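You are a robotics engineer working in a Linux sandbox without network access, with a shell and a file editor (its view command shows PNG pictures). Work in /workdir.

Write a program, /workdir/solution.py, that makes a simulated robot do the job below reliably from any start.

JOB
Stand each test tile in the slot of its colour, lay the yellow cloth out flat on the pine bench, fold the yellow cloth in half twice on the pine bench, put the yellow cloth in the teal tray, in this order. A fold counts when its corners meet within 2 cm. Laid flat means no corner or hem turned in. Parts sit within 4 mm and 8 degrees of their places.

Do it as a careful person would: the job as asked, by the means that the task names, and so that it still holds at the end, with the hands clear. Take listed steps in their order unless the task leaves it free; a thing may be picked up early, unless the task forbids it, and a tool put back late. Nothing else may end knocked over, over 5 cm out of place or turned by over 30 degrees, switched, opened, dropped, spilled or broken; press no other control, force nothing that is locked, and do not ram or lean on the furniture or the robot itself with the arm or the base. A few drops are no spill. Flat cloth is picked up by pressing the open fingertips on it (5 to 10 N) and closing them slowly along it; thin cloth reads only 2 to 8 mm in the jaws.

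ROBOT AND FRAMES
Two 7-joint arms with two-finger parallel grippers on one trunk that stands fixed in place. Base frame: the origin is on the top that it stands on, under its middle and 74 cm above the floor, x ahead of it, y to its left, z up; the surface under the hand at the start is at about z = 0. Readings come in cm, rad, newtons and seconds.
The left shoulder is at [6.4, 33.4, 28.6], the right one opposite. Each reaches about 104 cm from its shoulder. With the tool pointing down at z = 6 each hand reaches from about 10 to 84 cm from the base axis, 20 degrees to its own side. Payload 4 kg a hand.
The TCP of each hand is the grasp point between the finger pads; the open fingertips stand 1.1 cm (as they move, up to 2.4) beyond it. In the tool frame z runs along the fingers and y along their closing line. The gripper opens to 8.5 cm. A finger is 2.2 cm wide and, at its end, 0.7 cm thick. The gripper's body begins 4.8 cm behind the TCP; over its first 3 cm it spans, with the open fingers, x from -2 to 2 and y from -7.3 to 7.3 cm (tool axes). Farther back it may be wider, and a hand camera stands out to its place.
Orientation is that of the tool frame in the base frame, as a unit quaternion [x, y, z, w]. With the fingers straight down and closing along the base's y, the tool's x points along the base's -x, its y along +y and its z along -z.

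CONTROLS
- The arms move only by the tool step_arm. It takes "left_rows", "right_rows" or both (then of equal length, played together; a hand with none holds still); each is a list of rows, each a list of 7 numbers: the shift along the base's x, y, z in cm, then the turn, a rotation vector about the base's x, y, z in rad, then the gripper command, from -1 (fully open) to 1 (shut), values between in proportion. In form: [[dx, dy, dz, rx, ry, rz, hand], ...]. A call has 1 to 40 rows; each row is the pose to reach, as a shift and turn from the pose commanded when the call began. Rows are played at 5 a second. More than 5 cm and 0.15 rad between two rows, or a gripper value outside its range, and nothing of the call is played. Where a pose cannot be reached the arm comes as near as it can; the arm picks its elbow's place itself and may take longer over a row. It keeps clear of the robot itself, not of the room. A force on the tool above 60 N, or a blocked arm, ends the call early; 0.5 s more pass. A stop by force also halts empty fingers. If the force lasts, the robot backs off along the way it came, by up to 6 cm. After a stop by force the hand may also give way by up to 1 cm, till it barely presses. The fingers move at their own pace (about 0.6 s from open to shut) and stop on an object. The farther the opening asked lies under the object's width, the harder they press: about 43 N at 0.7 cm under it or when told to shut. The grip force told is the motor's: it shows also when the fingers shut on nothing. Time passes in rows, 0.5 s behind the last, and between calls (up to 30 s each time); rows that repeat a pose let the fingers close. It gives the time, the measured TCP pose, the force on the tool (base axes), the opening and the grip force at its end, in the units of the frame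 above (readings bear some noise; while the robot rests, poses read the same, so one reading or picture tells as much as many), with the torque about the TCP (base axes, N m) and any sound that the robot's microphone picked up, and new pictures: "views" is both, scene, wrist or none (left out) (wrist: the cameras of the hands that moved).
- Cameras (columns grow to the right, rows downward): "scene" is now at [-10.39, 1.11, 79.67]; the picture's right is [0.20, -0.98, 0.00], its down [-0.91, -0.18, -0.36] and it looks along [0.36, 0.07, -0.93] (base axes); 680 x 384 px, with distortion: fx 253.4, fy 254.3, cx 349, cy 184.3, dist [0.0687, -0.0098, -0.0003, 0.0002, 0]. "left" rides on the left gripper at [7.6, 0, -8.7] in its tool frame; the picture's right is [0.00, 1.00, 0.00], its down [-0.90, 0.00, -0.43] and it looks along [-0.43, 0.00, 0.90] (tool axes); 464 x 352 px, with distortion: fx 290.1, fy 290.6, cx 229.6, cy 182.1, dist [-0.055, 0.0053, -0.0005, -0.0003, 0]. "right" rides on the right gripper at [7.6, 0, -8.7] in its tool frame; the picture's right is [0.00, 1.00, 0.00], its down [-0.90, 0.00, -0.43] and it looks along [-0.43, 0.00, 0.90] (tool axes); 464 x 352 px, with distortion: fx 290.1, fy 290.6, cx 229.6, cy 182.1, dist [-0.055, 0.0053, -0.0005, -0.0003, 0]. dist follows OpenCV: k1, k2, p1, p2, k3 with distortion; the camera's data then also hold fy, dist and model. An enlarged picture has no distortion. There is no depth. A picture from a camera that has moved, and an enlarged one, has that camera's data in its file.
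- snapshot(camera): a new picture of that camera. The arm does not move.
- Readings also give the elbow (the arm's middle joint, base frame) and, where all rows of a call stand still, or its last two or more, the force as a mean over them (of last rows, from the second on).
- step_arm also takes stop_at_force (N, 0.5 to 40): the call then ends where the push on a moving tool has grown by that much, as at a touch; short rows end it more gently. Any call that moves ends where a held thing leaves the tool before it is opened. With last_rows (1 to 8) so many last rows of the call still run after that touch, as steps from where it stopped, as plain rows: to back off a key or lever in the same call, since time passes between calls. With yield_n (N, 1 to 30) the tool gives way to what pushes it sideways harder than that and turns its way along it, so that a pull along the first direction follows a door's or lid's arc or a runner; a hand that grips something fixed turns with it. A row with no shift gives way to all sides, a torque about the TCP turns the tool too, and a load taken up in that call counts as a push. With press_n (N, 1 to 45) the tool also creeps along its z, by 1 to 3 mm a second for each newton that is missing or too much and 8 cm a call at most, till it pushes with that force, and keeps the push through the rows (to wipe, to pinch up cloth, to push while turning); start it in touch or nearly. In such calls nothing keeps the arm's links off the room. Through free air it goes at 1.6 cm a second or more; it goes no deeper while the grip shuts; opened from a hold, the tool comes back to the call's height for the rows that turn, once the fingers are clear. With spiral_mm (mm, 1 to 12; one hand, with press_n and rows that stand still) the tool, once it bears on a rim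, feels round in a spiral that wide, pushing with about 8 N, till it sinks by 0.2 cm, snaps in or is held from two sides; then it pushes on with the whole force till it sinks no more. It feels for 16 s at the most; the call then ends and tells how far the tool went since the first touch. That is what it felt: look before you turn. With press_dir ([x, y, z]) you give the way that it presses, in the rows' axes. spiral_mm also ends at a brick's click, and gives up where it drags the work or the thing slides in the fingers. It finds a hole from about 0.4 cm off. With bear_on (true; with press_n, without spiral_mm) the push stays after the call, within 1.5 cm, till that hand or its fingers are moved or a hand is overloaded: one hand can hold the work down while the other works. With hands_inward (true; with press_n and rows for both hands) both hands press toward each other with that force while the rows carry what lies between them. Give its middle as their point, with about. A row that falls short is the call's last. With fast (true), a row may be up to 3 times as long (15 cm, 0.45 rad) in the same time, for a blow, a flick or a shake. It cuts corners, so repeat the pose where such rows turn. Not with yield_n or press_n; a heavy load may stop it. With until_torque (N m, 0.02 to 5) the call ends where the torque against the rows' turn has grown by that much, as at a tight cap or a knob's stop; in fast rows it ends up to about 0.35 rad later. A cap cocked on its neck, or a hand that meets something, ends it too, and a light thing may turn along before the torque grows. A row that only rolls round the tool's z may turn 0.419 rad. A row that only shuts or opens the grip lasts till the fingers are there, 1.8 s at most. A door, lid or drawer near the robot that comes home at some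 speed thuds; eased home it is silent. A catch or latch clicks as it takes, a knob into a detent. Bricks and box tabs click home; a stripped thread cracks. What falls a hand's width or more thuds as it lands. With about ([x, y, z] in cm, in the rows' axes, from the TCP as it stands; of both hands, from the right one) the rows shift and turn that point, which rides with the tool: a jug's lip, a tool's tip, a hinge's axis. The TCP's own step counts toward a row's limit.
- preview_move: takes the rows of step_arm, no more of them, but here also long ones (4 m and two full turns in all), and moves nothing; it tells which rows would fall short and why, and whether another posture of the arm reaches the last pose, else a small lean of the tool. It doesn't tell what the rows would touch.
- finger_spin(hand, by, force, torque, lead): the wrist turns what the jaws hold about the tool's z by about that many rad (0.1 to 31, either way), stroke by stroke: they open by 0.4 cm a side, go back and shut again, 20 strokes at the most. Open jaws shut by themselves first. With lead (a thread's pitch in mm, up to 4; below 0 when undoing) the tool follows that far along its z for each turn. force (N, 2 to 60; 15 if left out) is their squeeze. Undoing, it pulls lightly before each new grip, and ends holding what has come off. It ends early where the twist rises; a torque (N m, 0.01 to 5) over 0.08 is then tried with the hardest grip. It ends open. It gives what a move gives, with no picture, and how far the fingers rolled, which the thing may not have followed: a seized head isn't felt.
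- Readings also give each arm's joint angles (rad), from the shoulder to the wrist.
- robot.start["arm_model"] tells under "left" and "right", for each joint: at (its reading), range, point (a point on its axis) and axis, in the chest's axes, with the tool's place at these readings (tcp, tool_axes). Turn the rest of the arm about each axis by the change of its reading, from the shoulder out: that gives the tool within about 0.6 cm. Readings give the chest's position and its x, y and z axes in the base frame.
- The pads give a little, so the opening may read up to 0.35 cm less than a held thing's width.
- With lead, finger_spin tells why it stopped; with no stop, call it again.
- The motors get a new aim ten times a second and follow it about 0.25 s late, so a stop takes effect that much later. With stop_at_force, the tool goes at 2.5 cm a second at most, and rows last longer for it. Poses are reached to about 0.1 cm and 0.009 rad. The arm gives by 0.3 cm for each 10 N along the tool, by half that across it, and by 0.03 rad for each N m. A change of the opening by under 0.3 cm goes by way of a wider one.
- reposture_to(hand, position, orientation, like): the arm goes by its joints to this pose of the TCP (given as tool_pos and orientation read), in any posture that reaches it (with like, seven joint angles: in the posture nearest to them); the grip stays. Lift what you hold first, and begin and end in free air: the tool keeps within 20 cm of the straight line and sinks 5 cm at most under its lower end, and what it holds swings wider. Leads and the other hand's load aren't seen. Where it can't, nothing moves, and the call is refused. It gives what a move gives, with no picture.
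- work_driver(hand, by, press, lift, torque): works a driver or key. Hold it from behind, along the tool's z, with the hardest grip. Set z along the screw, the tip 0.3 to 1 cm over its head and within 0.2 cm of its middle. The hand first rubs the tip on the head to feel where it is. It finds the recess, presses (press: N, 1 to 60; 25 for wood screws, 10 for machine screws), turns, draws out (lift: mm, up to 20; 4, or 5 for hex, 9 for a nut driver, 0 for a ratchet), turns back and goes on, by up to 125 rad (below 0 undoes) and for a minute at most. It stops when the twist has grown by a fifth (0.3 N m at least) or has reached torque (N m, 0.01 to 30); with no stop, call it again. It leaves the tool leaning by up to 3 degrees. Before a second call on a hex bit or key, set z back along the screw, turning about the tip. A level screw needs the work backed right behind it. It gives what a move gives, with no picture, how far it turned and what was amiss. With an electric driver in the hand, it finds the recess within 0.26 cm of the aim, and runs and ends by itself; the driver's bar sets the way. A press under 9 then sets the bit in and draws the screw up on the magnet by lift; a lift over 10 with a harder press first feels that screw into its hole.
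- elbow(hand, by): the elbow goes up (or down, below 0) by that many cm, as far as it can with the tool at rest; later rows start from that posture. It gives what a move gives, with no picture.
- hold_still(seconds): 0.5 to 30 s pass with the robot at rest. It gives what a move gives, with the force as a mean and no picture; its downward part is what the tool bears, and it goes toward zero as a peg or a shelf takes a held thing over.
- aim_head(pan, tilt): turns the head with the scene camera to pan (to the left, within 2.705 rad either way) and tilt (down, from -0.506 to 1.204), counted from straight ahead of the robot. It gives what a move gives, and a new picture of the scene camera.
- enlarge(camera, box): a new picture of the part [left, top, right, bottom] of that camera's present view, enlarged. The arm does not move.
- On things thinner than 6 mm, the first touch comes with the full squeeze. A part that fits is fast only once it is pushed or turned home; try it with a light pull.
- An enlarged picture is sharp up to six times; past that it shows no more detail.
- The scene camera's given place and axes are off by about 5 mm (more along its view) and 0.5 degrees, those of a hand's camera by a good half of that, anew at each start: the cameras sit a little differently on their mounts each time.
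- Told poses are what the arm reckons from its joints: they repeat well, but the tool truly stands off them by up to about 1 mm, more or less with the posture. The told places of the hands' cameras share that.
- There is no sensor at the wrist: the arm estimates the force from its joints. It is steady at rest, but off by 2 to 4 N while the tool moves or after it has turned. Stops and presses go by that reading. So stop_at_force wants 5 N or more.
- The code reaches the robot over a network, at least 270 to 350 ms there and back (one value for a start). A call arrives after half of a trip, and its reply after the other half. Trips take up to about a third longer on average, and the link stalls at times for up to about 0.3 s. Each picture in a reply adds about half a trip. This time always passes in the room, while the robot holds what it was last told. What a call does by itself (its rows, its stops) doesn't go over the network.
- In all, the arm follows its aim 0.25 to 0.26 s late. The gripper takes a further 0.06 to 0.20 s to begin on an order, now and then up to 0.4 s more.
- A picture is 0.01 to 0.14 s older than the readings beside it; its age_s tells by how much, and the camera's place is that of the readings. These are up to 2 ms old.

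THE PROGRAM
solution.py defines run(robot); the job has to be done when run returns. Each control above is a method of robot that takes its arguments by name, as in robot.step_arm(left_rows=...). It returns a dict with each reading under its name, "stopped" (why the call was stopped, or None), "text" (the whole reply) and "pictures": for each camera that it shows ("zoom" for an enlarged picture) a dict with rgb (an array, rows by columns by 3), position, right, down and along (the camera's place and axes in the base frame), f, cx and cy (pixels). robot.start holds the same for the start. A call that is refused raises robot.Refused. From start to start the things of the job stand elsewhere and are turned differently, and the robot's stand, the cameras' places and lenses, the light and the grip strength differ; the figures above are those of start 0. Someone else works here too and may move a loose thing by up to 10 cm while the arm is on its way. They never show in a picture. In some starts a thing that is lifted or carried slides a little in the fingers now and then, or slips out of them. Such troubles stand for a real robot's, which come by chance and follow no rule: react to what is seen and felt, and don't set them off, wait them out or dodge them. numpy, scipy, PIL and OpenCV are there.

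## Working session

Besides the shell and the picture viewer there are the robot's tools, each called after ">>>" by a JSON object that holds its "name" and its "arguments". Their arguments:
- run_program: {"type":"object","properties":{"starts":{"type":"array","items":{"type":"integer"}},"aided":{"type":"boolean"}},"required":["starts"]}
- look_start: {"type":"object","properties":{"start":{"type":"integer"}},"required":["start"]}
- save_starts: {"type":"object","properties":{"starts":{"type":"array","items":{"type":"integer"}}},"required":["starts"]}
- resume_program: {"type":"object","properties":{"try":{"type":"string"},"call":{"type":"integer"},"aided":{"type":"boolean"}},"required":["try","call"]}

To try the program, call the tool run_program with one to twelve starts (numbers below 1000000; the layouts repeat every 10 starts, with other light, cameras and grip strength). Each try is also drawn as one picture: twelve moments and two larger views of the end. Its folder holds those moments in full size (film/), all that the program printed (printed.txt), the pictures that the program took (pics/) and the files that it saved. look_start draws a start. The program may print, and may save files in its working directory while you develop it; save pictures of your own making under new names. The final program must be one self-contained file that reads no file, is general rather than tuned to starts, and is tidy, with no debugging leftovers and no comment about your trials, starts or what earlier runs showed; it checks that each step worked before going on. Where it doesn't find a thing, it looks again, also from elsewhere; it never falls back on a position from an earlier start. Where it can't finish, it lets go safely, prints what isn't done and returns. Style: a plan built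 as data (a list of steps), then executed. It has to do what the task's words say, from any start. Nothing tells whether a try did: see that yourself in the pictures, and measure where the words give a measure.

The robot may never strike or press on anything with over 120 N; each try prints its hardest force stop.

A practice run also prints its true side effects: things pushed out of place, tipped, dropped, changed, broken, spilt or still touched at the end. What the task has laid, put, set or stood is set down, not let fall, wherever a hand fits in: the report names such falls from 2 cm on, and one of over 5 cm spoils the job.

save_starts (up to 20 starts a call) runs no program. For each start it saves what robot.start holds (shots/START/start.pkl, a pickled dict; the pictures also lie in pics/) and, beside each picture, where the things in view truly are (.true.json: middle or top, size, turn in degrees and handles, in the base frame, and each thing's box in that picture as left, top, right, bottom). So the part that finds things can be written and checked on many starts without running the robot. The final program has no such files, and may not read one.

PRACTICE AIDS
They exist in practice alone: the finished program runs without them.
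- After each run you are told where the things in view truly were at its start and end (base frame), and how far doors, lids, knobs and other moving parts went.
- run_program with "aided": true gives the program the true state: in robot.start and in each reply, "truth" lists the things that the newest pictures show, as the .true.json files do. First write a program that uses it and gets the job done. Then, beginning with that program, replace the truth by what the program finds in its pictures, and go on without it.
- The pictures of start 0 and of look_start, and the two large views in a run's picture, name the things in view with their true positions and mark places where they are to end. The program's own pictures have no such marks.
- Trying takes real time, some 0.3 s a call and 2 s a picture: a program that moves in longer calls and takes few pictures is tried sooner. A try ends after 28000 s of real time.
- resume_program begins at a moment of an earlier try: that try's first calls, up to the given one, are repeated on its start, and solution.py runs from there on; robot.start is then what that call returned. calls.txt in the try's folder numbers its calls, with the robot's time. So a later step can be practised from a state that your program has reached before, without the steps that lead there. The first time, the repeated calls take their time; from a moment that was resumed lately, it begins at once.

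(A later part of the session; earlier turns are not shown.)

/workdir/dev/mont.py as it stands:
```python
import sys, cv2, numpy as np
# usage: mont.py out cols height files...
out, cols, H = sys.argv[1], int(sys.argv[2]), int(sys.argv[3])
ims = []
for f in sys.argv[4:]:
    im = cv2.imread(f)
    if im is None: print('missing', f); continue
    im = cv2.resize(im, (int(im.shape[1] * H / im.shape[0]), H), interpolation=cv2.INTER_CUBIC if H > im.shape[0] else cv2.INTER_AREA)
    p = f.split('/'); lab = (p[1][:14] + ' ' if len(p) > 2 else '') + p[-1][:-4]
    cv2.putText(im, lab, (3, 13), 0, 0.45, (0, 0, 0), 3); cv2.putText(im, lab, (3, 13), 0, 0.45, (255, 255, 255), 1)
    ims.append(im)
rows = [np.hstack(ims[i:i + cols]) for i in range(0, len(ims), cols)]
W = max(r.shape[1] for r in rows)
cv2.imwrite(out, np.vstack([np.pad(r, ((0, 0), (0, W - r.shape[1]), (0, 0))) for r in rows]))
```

```bash
cd /workdir; cat dev/x1.py dev/hooks.py dev/f4.py dev/xlib.py dev/x2.py; ls runs/039_start39
```

```text
def spread_text():
    if true_corners() is None: return ''
    c = true_corners(); d = cdist(c, c).max()
    return 'spread %.1f %s' % (d, np.c_[c[:, :2] - c[:, :2].mean(0), c[:, 2]].round(1).tolist())
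_ROLE = {}
def roles(name, way):
    c = true_corners(); F = np.c_[way, across(way)]
    try:
        if name == 'fold1':
            i, o = np.flatnonzero(_ROLE['inner']), np.flatnonzero(~_ROLE['inner']); i = i[np.argsort(c[i, :2] @ across(way))]
            return 'top-bottom R,L %s' % [((c[o[np.linalg.norm(c[o] - c[k], axis=1).argmin()], :2] - c[k, :2]) @ F).round(1).tolist() for k in i]
        o = [int(np.flatnonzero((_ROLE['bottom'] == b) & (_ROLE['inner'] == i))[0]) for b, i in ((1, 0), (1, 1), (0, 1), (0, 0))]
        return 'spread %.1f BO BI TI TO %s' % (cdist(c, c).max(), np.c_[(c[o, :2] - c[:, :2].mean(0)) @ F, c[o, 2]].round(1).tolist())
    except Exception: return spread_text()
def _crease(f, key):
    def g(job, cloth):
        r = f(job, cloth); _ROLE[key] = (true_corners()[:, :2] - cloth.middle) @ r[1] > 0; return r
    return g
def _step(f, name):
    def g(job, *a):
        try: f(job, *a)
        except Exception as e:
            log('RES', name, 'FAILED', repr(e)); _ROLE['failed'] = True
            if not isinstance(e, Trouble): log(_tb.format_exc()); raise Trouble('crash')
            raise
        finally:
            t = job.rig.state['t']
            if name == 'flat': log('RES flat', job.k, t, cloth_text())
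            if name == 'fold1': log('RES fold1', t, roles(name, FOLD1_WAY), cloth_text()[:40])
            if name == 'fold2': log('RES fold2', t, roles(name, AHEAD))
            if name == 'stow': log('RES stow', t, roles(name, AHEAD), 'corners off tray middle', (true_corners()[:, :2].mean(0) - _TRUTH['teal tray']['centre'][:2]).round(1))
    return g
_f2 = Job.find
def _capped(self, *a):
    if self.rig.state['t'] > CAP: raise Trouble('time cap')
    return _f2(self, *a)
Job.find = _capped
_run = run
def run(robot):
    global FOLD2_GAP, LAY_LEAN
    n = int(robot.start['pictures']['scene']['rgb'].sum())
    _ROLE['n'] = n; log('VARIANT', n % 3)
    names = {SPREAD: 'flat', 'fold the cloth in half': 'fold1', 'fold the cloth in half again': 'fold2', 'put the cloth in the tray': 'stow'}
    for i, (name, f, a, back) in enumerate(PLAN):
        if f is fold: a = (_crease(a[0], 'inner' if a[0] is first_crease else 'bottom'), *a[1:])
        PLAN[i] = (name, _step(f, names.get(name, name)), a, back)
    if n % TILE_EVERY: PLAN[:] = [s for s in PLAN if 'slot' not in s[0]]
    _run(robot)
CAP, TILE_EVERY = 680, 3
_seat = seat_tile
def seat_tile(job, colour, grip):
    if colour not in ('green', 'cream') or colour in _ROLE: return _seat(job, colour, grip)
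    _ROLE[colour] = 1; u = (0.15, 0.4, 0.6, 0.85)[(_ROLE['n'] // 3 + (colour == 'cream') * 2) % 4]
    at = grip[:2] + u * (job.rest.slot(colour) - grip[:2]); p = altered(grip, xy=at, z=12.1)
    job.rig.move({'right': [altered(grip, z=12.1), p, altered(p, lean=0.35 * across(toward(p[3])))]}); job.let_go(['right']); log('RES dropped', colour, u)
_raise = raise_tile
def raise_tile(job, colour, tile, attempt):
    log('RES raise', colour, attempt, job.rig.state['t'], tile.middle.round(1), round(np.degrees(tile.angle) % 90), tile.top, round(tile.misfit, 2), [_TRUTH[colour + ' test tile'].get(k) for k in ('centre', 'yaw', 'tilt')])
    _raise(job, colour, tile, attempt)
# ---- dev hooks
import json as _json, traceback as _tb, time as _time
_LOG = open('log.txt', 'w')
def log(*a):
    print(*a, file=_LOG, flush=True)
_TRUTH = {}
def true_corners():
    t = _TRUTH.get('yellow cloth'); return np.array(t['own_corners']) if t else None
def cloth_text():
    t = _TRUTH.get('yellow cloth')
    if not t: return ''
    c = np.array(t['own_corners']); d = lambda i, j: np.linalg.norm(c[i] - c[j])
    return 'open %.2f sides %s diag %.1f %.1f z %s' % (t['lies_open'], [round(float(d(i, (i + 1) % 4)), 1) for i in range(4)], d(0, 2), d(1, 3), c[:, 2].tolist())
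_call = Rig.call
def _logged(self, control, **k):
    try: r = _call(self, control, **k)
    except self.robot.Refused as e: log('REFUSED', control, str(e)[:200]); raise
    self.n = getattr(self, 'n', 0) + 1
    if control == 'preview_move':
        log('   > preview', self.n, r['text'][:330].replace('\n', ' | ')); return r
    for t in r.get('truth') or []:
        old = _TRUTH.get(t['name']); _TRUTH[t['name']] = t
        if old and 'centre' in t and t['name'] != 'yellow cloth' and (length(np.subtract(t['centre'], old['centre'])) > 0.15 or t.get('tilt') != old.get('tilt')):
            log('      moved', t['name'], old['centre'], '->', t['centre'], t.get('yaw'), t.get('tilt'))
    who = [f.name for f in _tb.extract_stack() if f.name not in ('_logged', 'press', 'play', 'move', 'travel', 'wrapper', '<module>', '<lambda>')][-2:]
    c = true_corners()
    log('#%d %.1f' % (self.n, self.state['t']), '/'.join(who), *['%s%s g%.2f F%.0f' % (h[0], (self.measured(h)[:6].round(2)).tolist(), self.gap(h), self.state[h + '_wrist_force'][2]) for h in HANDS if h + '_rows' in k],
        c.tolist() if c is not None and who[-1] in ('pinch', 'unpinch', 'carry', 'release', 'stow', 'look', 'tug', 'draw_into_tray', 'scoop', 'untuck', 'stroke') else '', 'STOP ' + r['stopped'][:200] if r.get('stopped') else '')
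    for h in HANDS:
        q, e = self.state[h + '_joint angles'], np.array(self.state[h + '_elbow'])
        off = length(e - arm_points(h, self.aim[h])[0][9])
        if control == 'reposture_to' and h == k['hand']: log('      REPO', np.round(q, 1).tolist(), e.round().tolist(), np.round(k['like'], 1).tolist(), self.measured(h).round(1).tolist())
        if h + '_rows' in k and (abs(q[0]) > 2.3 or abs(q[2]) > 2.3 or abs(q[4]) > 2.3 or e[0] < 0 or r.get('stopped')): log('      POST', h, np.round(q, 1).tolist(), e.round().tolist())
    if 'short' in (r.get('text') or '') or 'spiral_mm' in k: log('      TEXT', [l for l in r['text'].split('\n') if 'short' in l], [np.round(self.state[h + '_elbow']).tolist() for h in HANDS])
    return r
Rig.call = _logged
_find = Job.find
def _found(self, thing, yaws=None):
    p = _find(self, thing, yaws); r = p.rectangle()
    if thing == 'cloth':
        self.k = getattr(self, 'k', 0) + 1
        cv2.imwrite('c%02d.png' % self.k, draw_patch(p.picture, p, true=true_corners(), half=22))
        log('== cloth', self.k, 't', self.rig.state['t'], r[0].round(1), r[2].round(1), 'misfit', np.round([Quadrangle(p).bluntness, Quadrangle(p).waviness], 2), cloth_text())
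    else: log('== tray', r[0].round(2), round(np.degrees(heading(r[1])), 1), r[2].round(1), _TRUTH.get('teal tray', {}).get('centre'), _TRUTH.get('teal tray', {}).get('yaw'))
    return p
Job.find = _found
def _spy(name, show):
    f = globals()[name]
    def wrapper(*a, **k):
        t0 = _time.process_time(); r = f(*a, **k); log('   >', name, show(r, *a), '(%.1fs)' % (_time.process_time() - t0)); return r
    globals()[name] = wrapper
_spy('tile_in', lambda t, p, c, *a: (c, t and (t.middle.round(2).tolist(), round(float(np.degrees(t.angle % PI)), 1), t.top), [_TRUTH.get(c + ' test tile', {}).get(k) for k in ('centre', 'yaw', 'tilt')]))
_spy('rest_in', lambda r, *a: (r and (r[0].middle.round(2).tolist(), round(float(np.degrees(r[0].angle)), 1), len(r[1])), [_TRUTH.get('curing rest', {}).get(k) for k in ('centre', 'yaw')]))
_spy('camera_error', lambda r, *a: r if r is None else r.round(4).tolist())
_spy('rest_unmoved', lambda r, *a: r)
_un = Patch.unmoved
def _unm(self, p, slack):
    r = _un(self, p, slack)
    if not r: log('   > MOVED?', self.colour)
    return r
Patch.unmoved = _unm
# stages of every fold: python3 dev/f4.py fold1|fold2 runs...
import re,sys,numpy as np
np.set_printoptions(suppress=True)
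def parse(l):
    m=re.search(r'(\[\[.*\]\])',l); hs=re.findall(r'([lr])\[(.*?)\] g(\S+) F(\S+)',l)
    return (np.array(eval(m.group(1))),np.array([eval(h[1]) for h in hs]),hs,l.split()[2].split('/')[-1],'STOP' in l) if m and l.startswith('#') and len(hs)==2 else None
def folds(f, which):
    L=open(f+'/log.txt').read().split('\n'); res=[i for i,l in enumerate(L) if l.startswith('RES') and 'FAILED' not in l]
    for a,b in zip(res,res[1:]):
        if L[b].startswith('RES '+which):
            P=[p for p in map(parse,L[a:b]) if p]; pins=[i for i,p in enumerate(P) if p[3]=='pinch']
            if len(pins)<3 or P[-2][3]=='unpinch': continue
            P=P[pins[-3]:]; out=[]
            for c,H,hs,w,stop in P:
                if w!='look': side=H[0,:2]-H[1,:2]; span=np.linalg.norm(side); side/=span; ax=np.array([side[1],-side[0]]); O=H[1,:2]
                out.append((w,np.c_[(c[:,:2]-O)@ax,(c[:,:2]-O)@side,c[:,2]],[float(h[2]) for h in hs],H[1,2],[h[3] for h in hs],stop,span))
            c=out[0][1]; o=np.argsort(-c[:,0])
            yield f[5:],L[b],out,o
if __name__=='__main__':
    for name,line,out,o in folds_all if 0 else [x for f in sys.argv[2:] for x in folds(f,sys.argv[1])]:
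        c=out[0][1]
        if sys.argv[1]=='fold1': o=np.r_[sorted(o[:2],key=lambda k:c[k,1]),sorted(o[2:],key=lambda k:c[k,1])]
        else:
            L=open('runs/'+name+'/log.txt').read().split('\n'); k=L.index(line); c1=np.array(eval(re.search(r'(\[\[.*\]\])',[l for l in L[:k] if l.startswith('#') and '[[' in l][-1]).group(1)))
            ro=np.array(eval(line.split('TO ')[1])); rel=np.c_[c1[:,:2]-c1[:,:2].mean(0),c1[:,2]]; o=np.array([np.linalg.norm(rel-r,axis=1).argmin() for r in ro])
        print('##',name,line[4:32],'span %.1f'%out[0][6])
        for w,c,g,z,F,stop,_ in out[:-1]: print('  ',w[:4],'%.2f/%.2f'%tuple(g),'z%.1f'%z,'F'+'/'.join(F),str(c[o].round(1).tolist()).replace(' ',''),'STOP'*stop)
MAXTRY, LENGTHWISE, TUG_ORDER, STOW = 11, 1.5, 1, 0
def quick_job(robot, y):
    job = Job.__new__(Job); job.rig = Rig(robot); job.rest = job.tiles_at = job.tray_home = None
    job.place = np.array([WORK_X, y]); job.last_seen = {'cloth': job.place.copy(), 'tray': None}
    return job
def defects():
    c = true_corners()[:, :2]
    s = [length(c[i] - c[(i + 1) % 4]) for i in range(4)]
    return [round(float(SIDE * 2 ** .5 - length(c[i] - c[(i + 2) % 4])), 1) for i in range(2)], np.round(SIDE - np.array(s), 1).tolist(), true_corners()[:, 2].tolist(), _TRUTH['yellow cloth']['lies_open']
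def up(job, hands, z=HOVER_Z):
    job.rig.move({h: altered(job.rig.aim[h], z=z) for h in hands}, views='wrist')
def rub(job, strokes, force, speed=0.6):
    """strokes: hand -> (start pose, end pose)"""
    rig = job.rig
    rig.travel({h: altered(a, z=5) for h, (a, b) in strokes.items()})
    rig.move({h: altered(a, z=0.6 - tip_shortfall(a[6]) + length(a[4:6])) for h, (a, b) in strokes.items()}, step=2.5)
    n = int(max(max(length(b[:2] - a[:2]), abs(b[6] - a[6])) for a, b in strokes.values()) / speed) + 3
    shares = np.r_[np.zeros(5), np.linspace(0, 1, n), 1]
    rig.play({h: [altered(a + s * (b - a), z=rig.aim[h][2]) for s in shares] for h, (a, b) in strokes.items()}, press_n=force, press_dir=[0, 0, -1])
    up(job, list(strokes))
def bear(job, hand, p, force):
    rig = job.rig
    rig.travel({hand: altered(p, z=5)}); rig.move({hand: altered(p, z=0.6 + length(p[4:6]))}, step=2.5)
    rig.play({hand: [rig.aim[hand]] * 6}, press_n=force, press_dir=[0, 0, -1], bear_on=True)
_SHOTS = []
def shot(job, name, hands=HANDS):
    row = []
    for h in hands:
        im = job.rig.call('snapshot', camera=h)['pictures'][h]['rgb'][110:330, 100:364].copy()
        cv2.putText(im, h[0] + ' ' + name, (3, 14), 0, 0.5, (255, 255, 255), 1); row.append(im)
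    _SHOTS.append(np.vstack(row)); n = 6
    rows = [np.hstack((_SHOTS[i:i + n] + [_SHOTS[0] * 0] * n)[:n]) for i in range(0, len(_SHOTS), n)]
    cv2.imwrite('shots.png', np.vstack(rows)[..., ::-1]); log('SHOT', name, true_corners().tolist())
def hem_grips(job, cloth, side, a=1.65, b=2.85, gap=4.0):
    middle, axis, sizes = cloth.rectangle(); grips = {}
    for s, hand in zip((1, -1), HANDS):
        xy = middle + side * axis * (sizes[0] / 2 - a) + s * across(axis) * (sizes[1] / 2 - b)
        grips[hand] = min(grip_options(hand, xy, across(axis), gap), key=lambda o: o[0] + 0.5 * abs(o[1][3] - PI))[1]
    hold = Hold(job, cloth, grips, True); hold.way = side; hold.hang = SIDE
    return hold
def local(grips):
    P = np.array([grips[h][:2] for h in HANDS]); side = unit(P[0] - P[1]); c = true_corners()
    return np.c_[(c[:, :2] - P[1]) @ -across(side), (c[:, :2] - P[1]) @ side, c[:, 2]].round(1).tolist()
def open_pressed(job, gap, force=12):
    rig = job.rig
    rig.move({h: altered(rig.aim[h], z=0.5 + length(rig.aim[h][4:6])) for h in HANDS}, step=1.5, despite_loss=True)
    rig.play({h: [altered(rig.aim[h], gap=gap * s) for s in np.r_[np.zeros(5), np.linspace(0, 1, 8)[1:]]] for h in HANDS}, press_n=force)
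    up(job, HANDS)
def zoom(job, hand, name, box=(140, 120, 320, 280)):
    r = job.rig.call('enlarge', camera=hand, box=list(box)); im = cv2.resize(r['pictures']['zoom']['rgb'], (315, 280), interpolation=cv2.INTER_AREA)
    cv2.putText(im, hand[0] + ' ' + name, (3, 14), 0, 0.5, (255, 255, 255), 1); _SHOTS.append(im); n = 6
    rows = [np.hstack((_SHOTS[i:i + n] + [_SHOTS[0] * 0] * n)[:n]) for i in range(0, len(_SHOTS), n)]
    cv2.imwrite('shots.png', np.vstack(rows)[..., ::-1])
def run(robot):
    job = quick_job(robot, -26); rig = job.rig; job.last_seen['cloth'] = np.array([35, -26.]); job.tray_home = np.array([45.7, -33.]); job.last_seen['tray'] = np.array([45.7, -57])
    cloth = job.find('cloth'); c = true_corners()[:, :2]; m = c.mean(0)
    far = c[np.argsort(-c[:, 0])[:2]]; far = far[np.argsort(far[:, 1])]; right = c[np.argsort(c[:, 1])[:2]]; right = right[np.argsort(right[:, 0])]
    for name, (a, b), along, variant in (('A', far, 2.0, 0), ('B', far, 25, 1), ('C', right, 2.0, 2)):
        t = unit(b - a); out = across(t) * np.sign(across(t) @ (a - m)); hem = a + t * along
        grip = min(grip_options('right', hem - out * 0.8, out, 3.4), key=lambda o: o[0] + abs(o[1][3] - PI / 2 - .5))[1]; grip = altered(grip, lean=(0, 0))
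        # outer face at u, inner face at -2.5
        def st(u, z, lean=0.0, inner=-2.5): return altered(grip, hem + out * (u + inner) / 2, z, lean=-out * lean, gap=u - inner)
        rig.travel({'right': st(0.9, 4), 'left': job.aside('left', -10)})
        rig.move({'right': st(0.9, -0.15)}, step=1.5, hold=1); zoom(job, 'right', name + ' down F%.0f' % rig.state['right_wrist_force'][2])
        if variant == 0: legs = [[st(.5, -.15), st(.1, -.15), st(-.2, -.15), st(-.5, -.1)], [st(-.8, .15), st(-1.1, .5), st(-1.4, .85)], [st(-1.8, 1.0), st(-1.8, 1.0), st(-1.8, .6), st(-1.8, .25)], [st(-2.1, .25), st(-2.5, .25), st(-2.5, .25)]]
        if variant == 1:
            def rot(u, lean): return st(u, -0.15 + (u + 2.5) / 2 * np.sin(lean) + 0.7 * np.sin(lean), lean)
            legs = [[st(.5, -.15), st(.1, -.15), st(-.2, -.15)], [rot(-.35, .1), rot(-.5, .2), rot(-.65, .3)], [st(-1.1, 1.0, .3), st(-1.5, 1.1, .2), st(-1.8, 1.1, .1), st(-1.8, .7), st(-1.8, .25)], [st(-2.1, .25), st(-2.5, .25), st(-2.5, .25)]]
        if variant == 2: legs = [[st(.4, -.15), st(0, -.15, inner=-2.7), st(-.3, -.15, inner=-3)], [st(-.8, .2, inner=-3.5), st(-1.3, .6, inner=-4), st(-1.8, 1.0, inner=-4)], [st(-2.3, 1.3, inner=-4), st(-3, 1.4, inner=-4), st(-3.3, 1.2, inner=-4), st(-3.3, .3, inner=-4)], [st(-3.6, .25, inner=-4), st(-4, .25, inner=-4), st(-4, .25, inner=-4)]]
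        for k, leg in enumerate(legs):
            rig.move({'right': leg}, despite_loss=True); zoom(job, 'right', '%s %d' % (name, k)); log('OFF', name, k, rig.gap('right'), true_corners().tolist())
        rig.move({'right': altered(rig.aim['right'], z=3.5)}, step=1.5, despite_loss=True); zoom(job, 'right', name + ' up %.2f' % rig.gap('right')); log('OFF', name, 'up', rig.gap('right'), true_corners().tolist())
        rig.move({'right': [st(-2.5, 0.6), st(1.5, 0.5), st(1.5, 0.5), st(1.5, 6)]}, step=1.5, despite_loss=True); c2 = true_corners(); log('OFF', name, 'end', c2.tolist())
calls.txt
film
film.png
log.txt
pics
printed.txt
solution.py
```

```bash
cd /workdir; grep -n "tile_in\|RES\|moved\|rest_in" runs/039_start39/log.txt | cut -c1-220 | head -60
```

```text
3:   > rest_in (([38.46, -63.27], 173.3, 8), [[38.6, -63.2, 2.3], 84.0]) (0.1s)
6:   > rest_in (([38.63, -63.27], 173.2, 8), [[38.6, -63.2, 2.3], 84.0]) (0.1s)
8:   > rest_in (([38.49, -63.31], 173.2, 8), [[38.6, -63.2, 2.3], 84.0]) (0.0s)
10:   > rest_in (([38.54, -63.21], 173.4, 8), [[38.6, -63.2, 2.3], 84.0]) (0.0s)
12:   > rest_in (([38.57, -63.19], 173.4, 8), [[38.6, -63.2, 2.3], 84.0]) (0.1s)
13:   > tile_in ('green', ([34.24, -76.07], 85.8, 6.9), [[34.4, -75.8, 3.9], 84.0, 0]) (0.5s)
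15:   > tile_in ('green', ([34.27, -75.86], 83.3, 6.9), [[34.4, -75.8, 3.9], 84.0, 0]) (0.4s)
18:      moved green test tile [34.4, -75.8, 3.9] -> [34.3, -75.8, 3.9] 83.0 1
20:      moved green test tile [34.3, -75.8, 3.9] -> [34.1, -75.5, 3.9] 92.0 0
24:RES dropped green 0.85
26:   > rest_in (([38.58, -63.21], 173.5, 8), [[38.6, -63.2, 2.3], 84.0]) (0.0s)
27:   > tile_in ('green', ([33.98, -75.48], 93.0, 6.9), [[34.1, -75.5, 3.9], 92.0, 0]) (0.3s)
29:   > tile_in ('green', ([34.0, -75.58], 91.4, 6.9), [[34.1, -75.5, 3.9], 92.0, 0]) (0.5s)
32:      moved green test tile [34.1, -75.5, 3.9] -> [34.0, -75.5, 3.9] 91.0 1
34:      moved green test tile [34.0, -75.5, 3.9] -> [45.4, -63.9, 11.6] 84.0 0
36:   > rest_unmoved True (0.0s)
37:      moved green test tile [45.4, -63.9, 11.6] -> [45.4, -63.9, 7.3] 83.0 1
39:      moved green test tile [45.4, -63.9, 7.3] -> [45.4, -63.9, 5.1] 83.0 0
43:   > rest_in (([38.59, -63.16], 173.5, 7), [[38.6, -63.2, 2.3], 84.0]) (0.0s)
44:   > tile_in ('green', ([45.45, -63.88], 83.5, 8.1), [[45.4, -63.9, 5.1], 83.0, 0]) (0.3s)
45:   > rest_in (([38.59, -63.16], 173.5, 7), [[38.6, -63.2, 2.3], 84.0]) (0.1s)
46:   > tile_in ('red', ([45.44, -76.98], 82.9, 6.9), [[45.5, -77.1, 3.9], 84.0, 0]) (0.3s)
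48:   > tile_in ('red', ([45.36, -77.11], 82.6, 6.9), [[45.5, -77.1, 3.9], 84.0, 0]) (0.3s)
52:      moved red test tile [45.4, -77.1, 3.9] -> [40.8, -63.3, 11.6] 84.0 1
54:   > rest_unmoved True (0.0s)
55:      moved red test tile [40.8, -63.3, 11.6] -> [40.8, -63.4, 7.2] 83.0 0
57:      moved red test tile [40.8, -63.4, 7.2] -> [40.9, -63.4, 5.1] 83.0 0
62:   > rest_in (([38.57, -63.16], 173.4, 6), [[38.6, -63.2, 2.3], 84.0]) (0.1s)
63:   > tile_in ('red', ([40.92, -63.31], 84.4, 8.1), [[40.9, -63.4, 5.1], 83.0, 0]) (0.3s)
64:   > rest_in (([38.57, -63.16], 173.4, 6), [[38.6, -63.2, 2.3], 84.0]) (0.0s)
65:   > tile_in ('cream', ([21.01, -52.12], 104.3, 6.9), [[28.8, -75.2, 3.9], 84.0, 0]) (0.9s)
67:   > tile_in ('cream', None, [[28.8, -75.2, 3.9], 84.0, 0]) (0.0s)
69:   > rest_in (([38.55, -63.18], 173.6, 6), [[38.6, -63.2, 2.3], 84.0]) (0.1s)
70:   > tile_in ('cream', ([21.2, -52.12], 104.4, 6.9), [[28.8, -75.2, 3.9], 84.0, 0]) (1.0s)
72:   > tile_in ('cream', None, [[28.8, -75.2, 3.9], 84.0, 0]) (0.0s)
74:   > rest_in (([38.57, -63.18], 173.6, 6), [[38.6, -63.2, 2.3], 84.0]) (0.1s)
75:   > tile_in ('cream', ([21.09, -51.96], 104.2, 6.9), [[28.8, -75.2, 3.9], 84.0, 0]) (1.0s)
77:   > tile_in ('cream', None, [[28.8, -75.2, 3.9], 84.0, 0]) (0.0s)
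79:   > rest_in (([38.57, -63.17], 173.5, 6), [[38.6, -63.2, 2.3], 84.0]) (0.0s)
80:   > tile_in ('cream', ([20.9, -52.18], 104.9, 6.9), [[28.8, -75.2, 3.9], 84.0, 0]) (1.2s)
82:   > tile_in ('cream', None, [[28.8, -75.2, 3.9], 84.0, 0]) (0.0s)
84:   > rest_in (([38.58, -63.18], 173.4, 6), [[38.6, -63.2, 2.3], 84.0]) (0.0s)
85:   > tile_in ('cream', ([20.97, -52.22], 104.4, 6.9), [[28.8, -75.2, 3.9], 84.0, 0]) (0.7s)
87:   > tile_in ('cream', None, [[28.8, -75.2, 3.9], 84.0, 0]) (0.0s)
89:   > rest_in (([38.57, -63.19], 173.4, 6), [[38.6, -63.2, 2.3], 84.0]) (0.1s)
90:   > tile_in ('cream', ([21.16, -52.06], 104.3, 6.9), [[28.8, -75.2, 3.9], 84.0, 0]) (1.1s)
92:   > tile_in ('cream', None, [[28.8, -75.2, 3.9], 84.0, 0]) (0.0s)
94:   > rest_in (([38.57, -63.2], 173.5, 6), [[38.6, -63.2, 2.3], 84.0]) (0.1s)
95:   > tile_in ('cream', ([21.06, -51.92], 104.2, 6.9), [[28.8, -75.2, 3.9], 84.0, 0]) (0.9s)
97:   > tile_in ('cream', None, [[28.8, -75.2, 3.9], 84.0, 0]) (0.0s)
99:   > rest_in (([38.58, -63.17], 173.4, 6), [[38.6, -63.2, 2.3], 84.0]) (0.1s)
100:   > tile_in ('cream', ([21.16, -52.16], 104.7, 6.9), [[28.8, -75.2, 3.9], 84.0, 0]) (1.4s)
102:   > tile_in ('cream', None, [[28.8, -75.2, 3.9], 84.0, 0]) (0.0s)
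104:   > rest_in (([38.58, -63.22], 173.4, 6), [[38.6, -63.2, 2.3], 84.0]) (0.1s)
105:   > tile_in ('cream', ([21.06, -52.05], 104.3, 6.9), [[28.8, -75.2, 3.9], 84.0, 0]) (0.9s)
107:   > tile_in ('cream', None, [[28.8, -75.2, 3.9], 84.0, 0]) (0.0s)
108:RES stand the cream tile in its slot FAILED Trouble('the cream tile does not go into its slot')
110:      moved folded blue shorts [33.9, 59.5, 2.4] -> [34.7, 59.8, 0.8] 89.0 0
112:      moved folded blue shorts [34.7, 59.8, 0.8] -> [33.9, 59.5, 2.4] 91.0 0
113:      moved folded blue shorts [33.9, 59.5, 2.4] -> [34.7, 59.8, 0.8] 89.0 0
```

```bash
cd /workdir; for s in 38 41 42 43 45 46 37 40 44 47; do echo "== $s"; awk '/RES fold1/{f=1} /RES fold2/{print; f=0} f&&/^#/&&/pinch/' runs/039_start$s/log.txt | sed -E 's/\[\[.*//; s/\[[-0-9., ]*\]//g' | awk '{ if ($1=="RES") print; else printf "%s %s %s/%s F%s/%s | ", $1, substr($3,length($3)-6), $5,$8,$6,$9 }' | cut -c1-1500; done
```

```text
== 38
#167 e/pinch g4.44/g4.41 FF-0/F2 | #168 e/pinch g0.41/g0.20 FF12/F10 | #169 e/pinch g0.32/g0.20 FF-1/F-1 | #170 unpinch g0.32/g0.20 FF-0/F2 | #171 unpinch g5.39/g5.39 FF6/F6 | #172 /let_go g5.37/g5.37 FF0/F-2 | #175 e/pinch g4.41/g4.44 FF1/F1 | #176 e/pinch g0.52/g0.41 FF11/F8 | #177 e/pinch g0.20/g0.23 FF1/F-1 | #178 unpinch g0.20/g0.23 FF1/F-0 | #179 unpinch g5.45/g5.48 FF6/F6 | #180 /let_go g5.39/g5.48 FF0/F-0 | #183 e/pinch g4.41/g4.44 FF2/F2 | #184 e/pinch g0.29/g0.32 FF12/F11 | #185 e/pinch g0.29/g0.32 FF-0/F-1 | RES fold2 FAILED Askew('the cloth does not lie square')
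RES fold2 654.7 spread 2.2 BO BI TI TO 
== 41
#86 e/pinch g4.40/g4.45 FF-1/F-0 | #87 e/pinch g0.32/g0.19 FF8/F7 | #88 e/pinch g0.29/g0.19 FF0/F-2 | #89 unpinch g0.29/g0.19 FF-2/F-0 | #90 unpinch g5.44/g5.36 FF5/F5 | #91 /let_go g5.41/g5.36 FF0/F-1 | #94 e/pinch g4.35/g4.40 FF0/F-0 | #95 e/pinch g0.32/g0.19 FF8/F10 | #96 e/pinch g0.32/g0.19 FF-0/F-1 | #97 unpinch g0.32/g0.19 FF-1/F0 | #98 unpinch g5.47/g5.41 FF5/F7 | #99 /let_go g5.44/g5.36 FF1/F0 | #102 e/pinch g4.45/g4.45 FF2/F1 | #103 e/pinch g0.32/g0.29 FF12/F12 | #104 e/pinch g0.29/g0.29 FF-0/F-1 | RES fold2 378.1 spread 1.1 BO BI TI TO 
== 42
#82 e/pinch g4.44/g4.49 FF2/F2 | #83 e/pinch g0.41/g0.19 FF12/F11 | #84 e/pinch g0.19/g0.19 FF1/F2 | #85 unpinch g0.19/g0.19 FF1/F3 | #86 unpinch g5.45/g5.47 FF11/F10 | #87 /let_go g5.40/g5.45 FF1/F1 | RES fold2 FAILED Askew('the cloth does not lie square')
RES fold2 284.2 spread 24.2 BO BI TI TO 
== 43
#114 e/pinch g4.44/g4.44 FF-2/F-2 | #115 e/pinch g0.36/g0.36 FF8/F7 | #116 e/pinch g0.27/g0.24 FF-1/F-4 | #117 unpinch g0.27/g0.24 FF-1/F-1 | #118 unpinch g5.43/g5.40 FF4/F4 | #119 /let_go g5.40/g5.40 FF-2/F-3 | #122 e/pinch g4.41/g4.41 FF1/F-1 | #123 e/pinch g0.24/g0.27 FF9/F10 | #124 e/pinch g0.24/g0.27 FF-2/F-3 | RES fold2 422.8 spread 2.3 BO BI TI TO 
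== 45
#144 e/pinch g4.39/g4.44 FF2/F1 | #145 e/pinch g0.40/g0.20 FF12/F13 | #146 e/pinch g0.36/g0.20 FF-0/F-1 | #147 unpinch g0.36/g0.20 FF3/F-1 | #148 unpinch g5.47/g5.44 FF8/F9 | #149 /let_go g5.44/g5.40 FF3/F-1 | #152 e/pinch g4.44/g4.39 FF1/F-0 | #153 e/pinch g0.29/g0.20 FF11/F10 | #154 e/pinch g0.29/g0.20 FF1/F-2 | #155 unpinch g0.29/g0.20 FF2/F1 | #156 unpinch g5.40/g5.40 FF8/F6 | #157 /let_go g5.40/g5.40 FF1/F-1 | #160 e/pinch g4.44/g4.44 FF3/F-1 | #161 e/pinch g0.32/g0.40 FF13/F11 | #162 e/pinch g0.32/g0.20 FF1/F-0 | #163 unpinch g0.32/g0.20 FF3/F1 | #164 unpinch g5.44/g5.47 FF9/F10 | #165 /let_go g5.44/g5.40 FF1/F-0 | #168 e/pinch g4.39/g4.37 FF2/F-0 | #169 e/pinch g0.29/g0.36 FF13/F11 | #170 e/pinch g0.29/g0.24 FF-1/F-1 | #171 unpinch g0.29/g0.24 FF2/F2 | #172 unpinch g5.47/g5.40 FF8/F6 | #173 /let_go g5.47/g5.35 FF2/F-0 | #176 e/pinch g4.44/g4.44 FF4/F0 | #177 e/pinch g0.36/g0.29 FF14/F14 | #178 e/pinch g0.29/g0.29 FF2/F0 | RES fold2 639.9 spread 1.6 BO BI TI TO 
== 46
#179 e/pinch g4.40/g4.36 FF1/F0 | #180 e/pinch g0.40/g0.28 FF12/F11 | #181 e/pinch g0.32/g0.24 FF-1/F-0 | #182 unpinch g0.32/g0.24 FF-1/F2 | #183 unpinch g5.40/g5.48 FF9/F6 | #184 /let_go g5.40/g5.44 FF1/F1 | #187 e/pinch g4.40/g4.44 FF-1/F0 | #188 e/pinch g0.28/g0.24 FF12/F10 | #189 e/pinch g0.28/g0.24 FF-3/F-0 | #190 unpinch g0.28/g0.24 FF-1/F0 | #191 unpinch g5.44/g5.40 FF9/F5 | #192 /let_go g5.40/g5.40 FF-1/F1 | #195 e/pinch g4.40/g4.36 FF1/F-0 | #196 e/pinch g0.36/g0.36 FF11/F10 | #197 e/pinch g0.32/g0.28 FF-4/F1 | RES fold2 618.9 spread 4.8 BO BI TI TO 
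== 37
#80 e/pinch g4.41/g4.45 FF-4/F1 | #81 e/pinch g0.46/g0.27 FF9/F11 | #82 e/pinch g0.23/g0.27 FF-4/F0 | RES fold2 296.7 spread 1.5 BO BI TI TO 
== 40
#75 e/pinch g4.40/g4.36 FF2/F0 | #76 e/pinch g0.36/g0.32 FF13/F14 | #77 e/pinch g0.28/g0.28 FF-0/F-1 | RES fold2 FAILED Askew('the cloth does not lie square')
RES fold2 274.6 spread 1.9 BO BI TI TO 
== 44
#95 e/pinch g4.32/g4.45 FF-2/F2 | #96 e/pinch g0.36/g0.29 FF12/F11 | #97 e/pinch g0.33/g0.29 FF-2/F1 | RES fold2 334.8 spread 1.4 BO BI TI TO 
== 47
#147 e/pinch g4.44/g4.44 FF-1/F4 | #148 e/pinch g0.32/g0.44 FF12/F13 | #149 e/pinch g0.28/g0.44 FF-3/F4 | RES fold2 513.3 spread 1.1 BO BI TI TO 
```

```bash
cd /workdir; cat src/20_vision.py; ls runs/039_start39/pics | head -50; sed -n 60,68p runs/039_start39/log.txt | cut -c1-200
```

```text
# ---------------------------------------------------------------- vision

def axes_of(picture):
    return np.array([picture['right'], picture['down'], picture['along']], float)


def distortion(picture, x, y):
    k1, k2, p1, p2, k3 = picture.get('dist', [0] * 5)
    r2 = x * x + y * y
    radial = r2 * (k1 + r2 * (k2 + r2 * k3))
    return (x * radial + 2 * p1 * x * y + p2 * (r2 + 2 * x * x),
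            y * radial + p1 * (r2 + 2 * y * y) + 2 * p2 * x * y)


def project(picture, points):
    local = (np.asarray(points, float) - picture['position']) @ axes_of(picture).T
    x, y = (np.clip(local[..., i] / np.maximum(local[..., 2], 0.1), -2, 2) for i in (0, 1))
    dx, dy = distortion(picture, x, y)
    return np.stack([picture['cx'] + picture['f'] * (x + dx),
                     picture['cy'] + picture.get('fy', picture['f']) * (y + dy)], -1)


def on_plane(picture, pixels, z):
    """Where the rays through these pixels meet the height z."""
    pixels = np.asarray(pixels, float)
    x = u = (pixels[..., 0] - picture['cx']) / picture['f']
    y = v = (pixels[..., 1] - picture['cy']) / picture.get('fy', picture['f'])
    for _ in range(6):
        dx, dy = distortion(picture, x, y)
        x, y = u - dx, v - dy
    rays = np.stack([x, y, np.ones_like(x)], -1) @ axes_of(picture)
    origin = np.asarray(picture['position'], float)
    return origin[:2] + rays[..., :2] * ((z - origin[2]) / np.minimum(rays[..., 2:], -0.05))


def corrected(picture, error):
    """The picture with its camera shifted and turned by error, given in the camera's own axes."""
    axes = axes_of(picture)
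    right, down, along = Rotation.from_rotvec(error[3:]).as_matrix() @ axes
    return dict(picture, position=picture['position'] + error[:3] @ axes, right=right, down=down, along=along)


def tints(picture):
    """Per pixel: redness, yellowness and lightness as logarithms, relative to the bench's wood."""
    level = np.log(cv2.GaussianBlur(picture['rgb'].astype(np.float32), (0, 0), 0.7) + 4)
    tint = np.dstack([level[..., 0] - level[..., 1], level[..., 1] - level[..., 2], level[..., 1]])
    woody = (tint[..., 0] > 0.22) & (tint[..., 0] < 0.7) & (np.abs(tint[..., 1] - 1.45 * tint[..., 0]) < 0.3)
    return tint - (np.median(tint[woody], 0) if woody.mean() > 0.03 else np.float32([0.35, 0.5, 4.5]))


def is_yellow(red, yellow, light):
    """Full yellow, or the inner part of a patch that a sheen makes paler."""
    strength = np.where((yellow > -0.03) & (red > -0.36), yellow - 1.45 * red, 0)
    return ((strength > 0.33) & (yellow > 0.08)) | (cv2.erode(strength, disc(2)) > 0.2)


COLOURS = {
    'yellow': is_yellow,
    'teal': lambda red, yellow, light: (red < -0.5) & (yellow > -0.57) & (yellow < -0.28),
    'blue': lambda red, yellow, light: (red < -0.38) & (yellow < -0.55),
    'green': lambda red, yellow, light: (red < -0.48) & (yellow > -0.25),
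    'red': lambda red, yellow, light: (red > 0.15) & (yellow - red < -0.55),
    'cream': lambda red, yellow, light: (red < -0.19) & (red > -0.42) & (yellow > -0.47) & (yellow < -0.05)
    & (light > 0.3) & (light > cv2.dilate(cv2.blur(light, (3, 3)), disc(5)) - 0.2),
}


def coloured(picture, colour):
    if 'tints' not in picture:
        picture['tints'] = tints(picture)
    return COLOURS[colour](*np.moveaxis(picture['tints'], 2, 0))


def unobstructed(picture):
    """The part of a hand's picture that neither its frame nor the fingers cut."""
    rows, columns = np.indices(picture['rgb'].shape[:2])
    clear = (rows > 1) & (rows < rows.max() - 1) & (columns > 1) & (columns < columns.max() - 1)
    if 'gap' in picture:
        clear &= (rows < picture['cy'] + 30) | (np.abs(columns - picture['cx']) < 11.5 * picture['gap'] - 10)
    return clear


def disc(radius):
    return cv2.getStructuringElement(cv2.MORPH_ELLIPSE, (2 * radius + 1, 2 * radius + 1))


def evenly_spaced(loop):
    """A closed chain of cells, smoothed and with its points one cell apart."""
    loop = gaussian_filter1d(loop.astype(float), 1.2, axis=0, mode='wrap')
    loop = np.vstack([loop, loop[:1]])
    run = np.r_[0, np.cumsum(np.linalg.norm(np.diff(loop, axis=0), axis=1))]
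    return np.stack([np.interp(np.arange(0, run[-1] + 0.01), run, loop[:, i]) for i in (0, 1)], -1)


class Patch:
    """The largest patch of one colour, seen from above on a level plane."""
    CELL, HALF = 0.2, 45

    def __init__(self, picture, colour, centre, z):
        self.picture, self.colour, self.z, self.origin = picture, colour, z, np.asarray(centre, float) - self.HALF
        steps = np.arange(0, 2 * self.HALF, self.CELL)
        x, y = np.meshgrid(self.origin[0] + steps, self.origin[1] + steps)
        pixels = project(picture, np.dstack([x, y, np.full_like(x, z)])).astype(np.float32)
        self.seen, self.raw = (cv2.remap(mask.astype(np.float32), pixels, None, cv2.INTER_LINEAR) > 0.5
                               for mask in (unobstructed(picture), coloured(picture, colour)))
        mask = cv2.morphologyEx(np.uint8(self.raw & self.seen), cv2.MORPH_CLOSE, disc(2))
        contours = cv2.findContours(mask, cv2.RETR_EXTERNAL, cv2.CHAIN_APPROX_NONE)[0]
        self.mask, self.area = np.zeros_like(mask), 0.0
        if contours:
            contour = max(contours, key=cv2.contourArea)
            cv2.drawContours(self.mask, [contour], 0, 1, -1)
            self.area = self.mask.sum() * self.CELL ** 2
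            self.outline = self.origin + evenly_spaced(contour[::-1, 0]) * self.CELL  # anticlockwise
            self.middle = self.origin + np.argwhere(self.mask).mean(0)[::-1] * self.CELL
            self.whole = bool(self.seen[cv2.dilate(self.mask, disc(2)) > 0].all())
            self.depths = cv2.distanceTransform(self.mask, cv2.DIST_L2, 5) * self.CELL

    def cells(self, points):
        index = np.round((np.asarray(points) - self.origin) / self.CELL).astype(int)
        index = np.clip(index, 0, len(self.mask) - 1)
        return index[..., 1], index[..., 0]

    def depth(self, points):
        """How far inside the patch the points lie."""
        return self.depths[self.cells(points)]

    def unevenness(self, points):
        """How much the lightness varies among the points; ridges and flaps show in it."""
        pixels = project(self.picture, np.c_[points, np.full(len(points), self.z)])
        return float(map_coordinates(self.picture['tints'][..., 2], pixels.T[::-1], order=1, mode='nearest').std())

    def deepest(self):
        return self.origin + np.array(np.unravel_index(self.depths.argmax(), self.depths.shape))[::-1] * self.CELL

    def rectangle(self):
        """Middle, the axis nearest to x, and the sizes along and across it."""
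        middle, sizes, degrees = cv2.minAreaRect(self.outline.astype(np.float32))
        angle = wrap(np.radians(degrees), PI / 2)
        swapped = abs(wrap(np.radians(degrees) - angle, PI)) > 0.1
        return np.array(middle), toward(angle), np.array(sizes[::-1] if swapped else sizes)

    def unmoved(self, picture, slack):
        """Whether a new picture shows the outline within slack of where it was, allowing for raised edges."""
        low, high = (Patch(picture, self.colour, self.origin + self.HALF, self.z + rise) for rise in (0, 1.2))
        rim, near = disc(int(slack / self.CELL)), cv2.dilate(self.mask, disc(int(8 / self.CELL))) > 0
        shown = cv2.dilate(low.mask | high.mask | low.raw, disc(3)) > 0
        gone = (cv2.erode(self.mask & self.raw, rim) > 0) & low.seen & high.seen & ~shown
        come = (cv2.dilate(self.mask, rim) == 0) & near & (low.mask & high.mask > 0)
        return (gone.sum() + come.sum()) * self.CELL ** 2 < 5


def blobs(picture, colour, least):
    """The pixels of each patch of a colour that has at least so many, largest first."""
    mask = cv2.morphologyEx(np.uint8(coloured(picture, colour)), cv2.MORPH_OPEN, disc(1))
    count, labels, stats, _ = cv2.connectedComponentsWithStats(mask)
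    order = sorted(range(1, count), key=lambda i: -stats[i, cv2.CC_STAT_AREA])
    return [np.argwhere(labels == i)[:, ::-1] for i in order if stats[i, cv2.CC_STAT_AREA] >= least]


def glimpse(picture, colour, z):
    """Roughly where the largest patch of a colour within the arms' reach lies, or None."""
    spots = [on_plane(picture, pixels.mean(0), z) for pixels in blobs(picture, colour, 25)]
    return next((spot for spot in spots if 8 < spot[0] < 65 and abs(spot[1]) < 110), None)


000_left.json
000_left.png
000_right.json
000_right.png
000_scene.json
000_scene.png
001_left.json
001_left.png
001_right.json
001_right.png
004_left.json
004_left.png
004_right.json
004_right.png
005_left.json
005_left.png
005_right.json
005_right.png
007_right.json
007_right.png
008_right.json
008_right.png
016_right.json
016_right.png
018_right.json
018_right.png
023_right.json
023_right.png
029_right.json
029_right.png
030_right.json
030_right.png
036_right.json
036_right.png
041_right.json
041_right.png
043_right.json
043_right.png
044_right.json
044_right.png
046_right.json
046_right.png
047_right.json
047_right.png
049_right.json
049_right.png
050_right.json
050_right.png
052_right.json
052_right.png
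#29 71.8 seat_tile/let_go r[40.91, -63.47, 10.04, 1.45, 0.0, 0.0] g2.64 F-0  
#30 74.3 survey_tile/look r[36.98, -64.21, 25.06, 1.46, 0.04, 0.3] g8.52 F1 [[25.1, -12.3, 1.4], [36.3, -14.5, 0.9], [19.9, -20.1, 0.1], [12.4, -9.5, 0.1]] 
   > rest_in (([38.57, -63.16], 173.4, 6), [[38.6, -63.2, 2.3], 84.0]) (0.1s)
   > tile_in ('red', ([40.92, -63.31], 84.4, 8.1), [[40.9, -63.4, 5.1], 83.0, 0]) (0.3s)
   > rest_in (([38.57, -63.16], 173.4, 6), [[38.6, -63.2, 2.3], 84.0]) (0.0s)
   > tile_in ('cream', ([21.01, -52.12], 104.3, 6.9), [[28.8, -75.2, 3.9], 84.0, 0]) (0.9s)
#31 78.2 place_tile/pick_tile r[21.03, -52.05, 11.94, 1.82, 0.0, -0.0] g8.52 F0  
   > tile_in ('cream', None, [[28.8, -75.2, 3.9], 84.0, 0]) (0.0s)
#32 81.2 survey_tile/look r[37.04, -64.31, 25.14, 1.45, 0.03, 0.3] g8.52 F-0 [[25.1, -12.3, 1.4], [36.3, -14.5, 0.9], [19.9, -20.1, 0.1], [12.4, -9.5, 0.1]] 
```

```bash
cd /workdir; python3 dev/mont.py tmp/m.png 3 352 runs/039_start39/pics/030_right.png runs/039_start39/pics/036_right.png runs/039_start39/pics/041_right.png runs/039_start39/pics/043_right.png runs/039_start39/pics/044_right.png runs/039_start39/pics/000_scene.png; cat runs/039_start39/calls.txt | sed -n 28,50p | cut -c1-150
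```

```text
28 69.9 s step_arm
29 71.8 s step_arm
30 74.3 s step_arm
31 78.2 s step_arm
32 81.2 s step_arm
33 84.8 s step_arm
34 87.8 s step_arm
35 91.4 s step_arm
36 94.5 s step_arm
37 98.3 s step_arm
38 101.3 s step_arm
39 104.6 s step_arm
40 107.6 s step_arm
41 111.3 s step_arm
42 114.4 s step_arm
43 117.9 s step_arm
44 121.0 s step_arm
45 125.0 s step_arm
46 128.1 s step_arm
47 131.6 s step_arm
48 133.4 s step_arm
49 134.6 s step_arm
50 135.8 s step_arm
```

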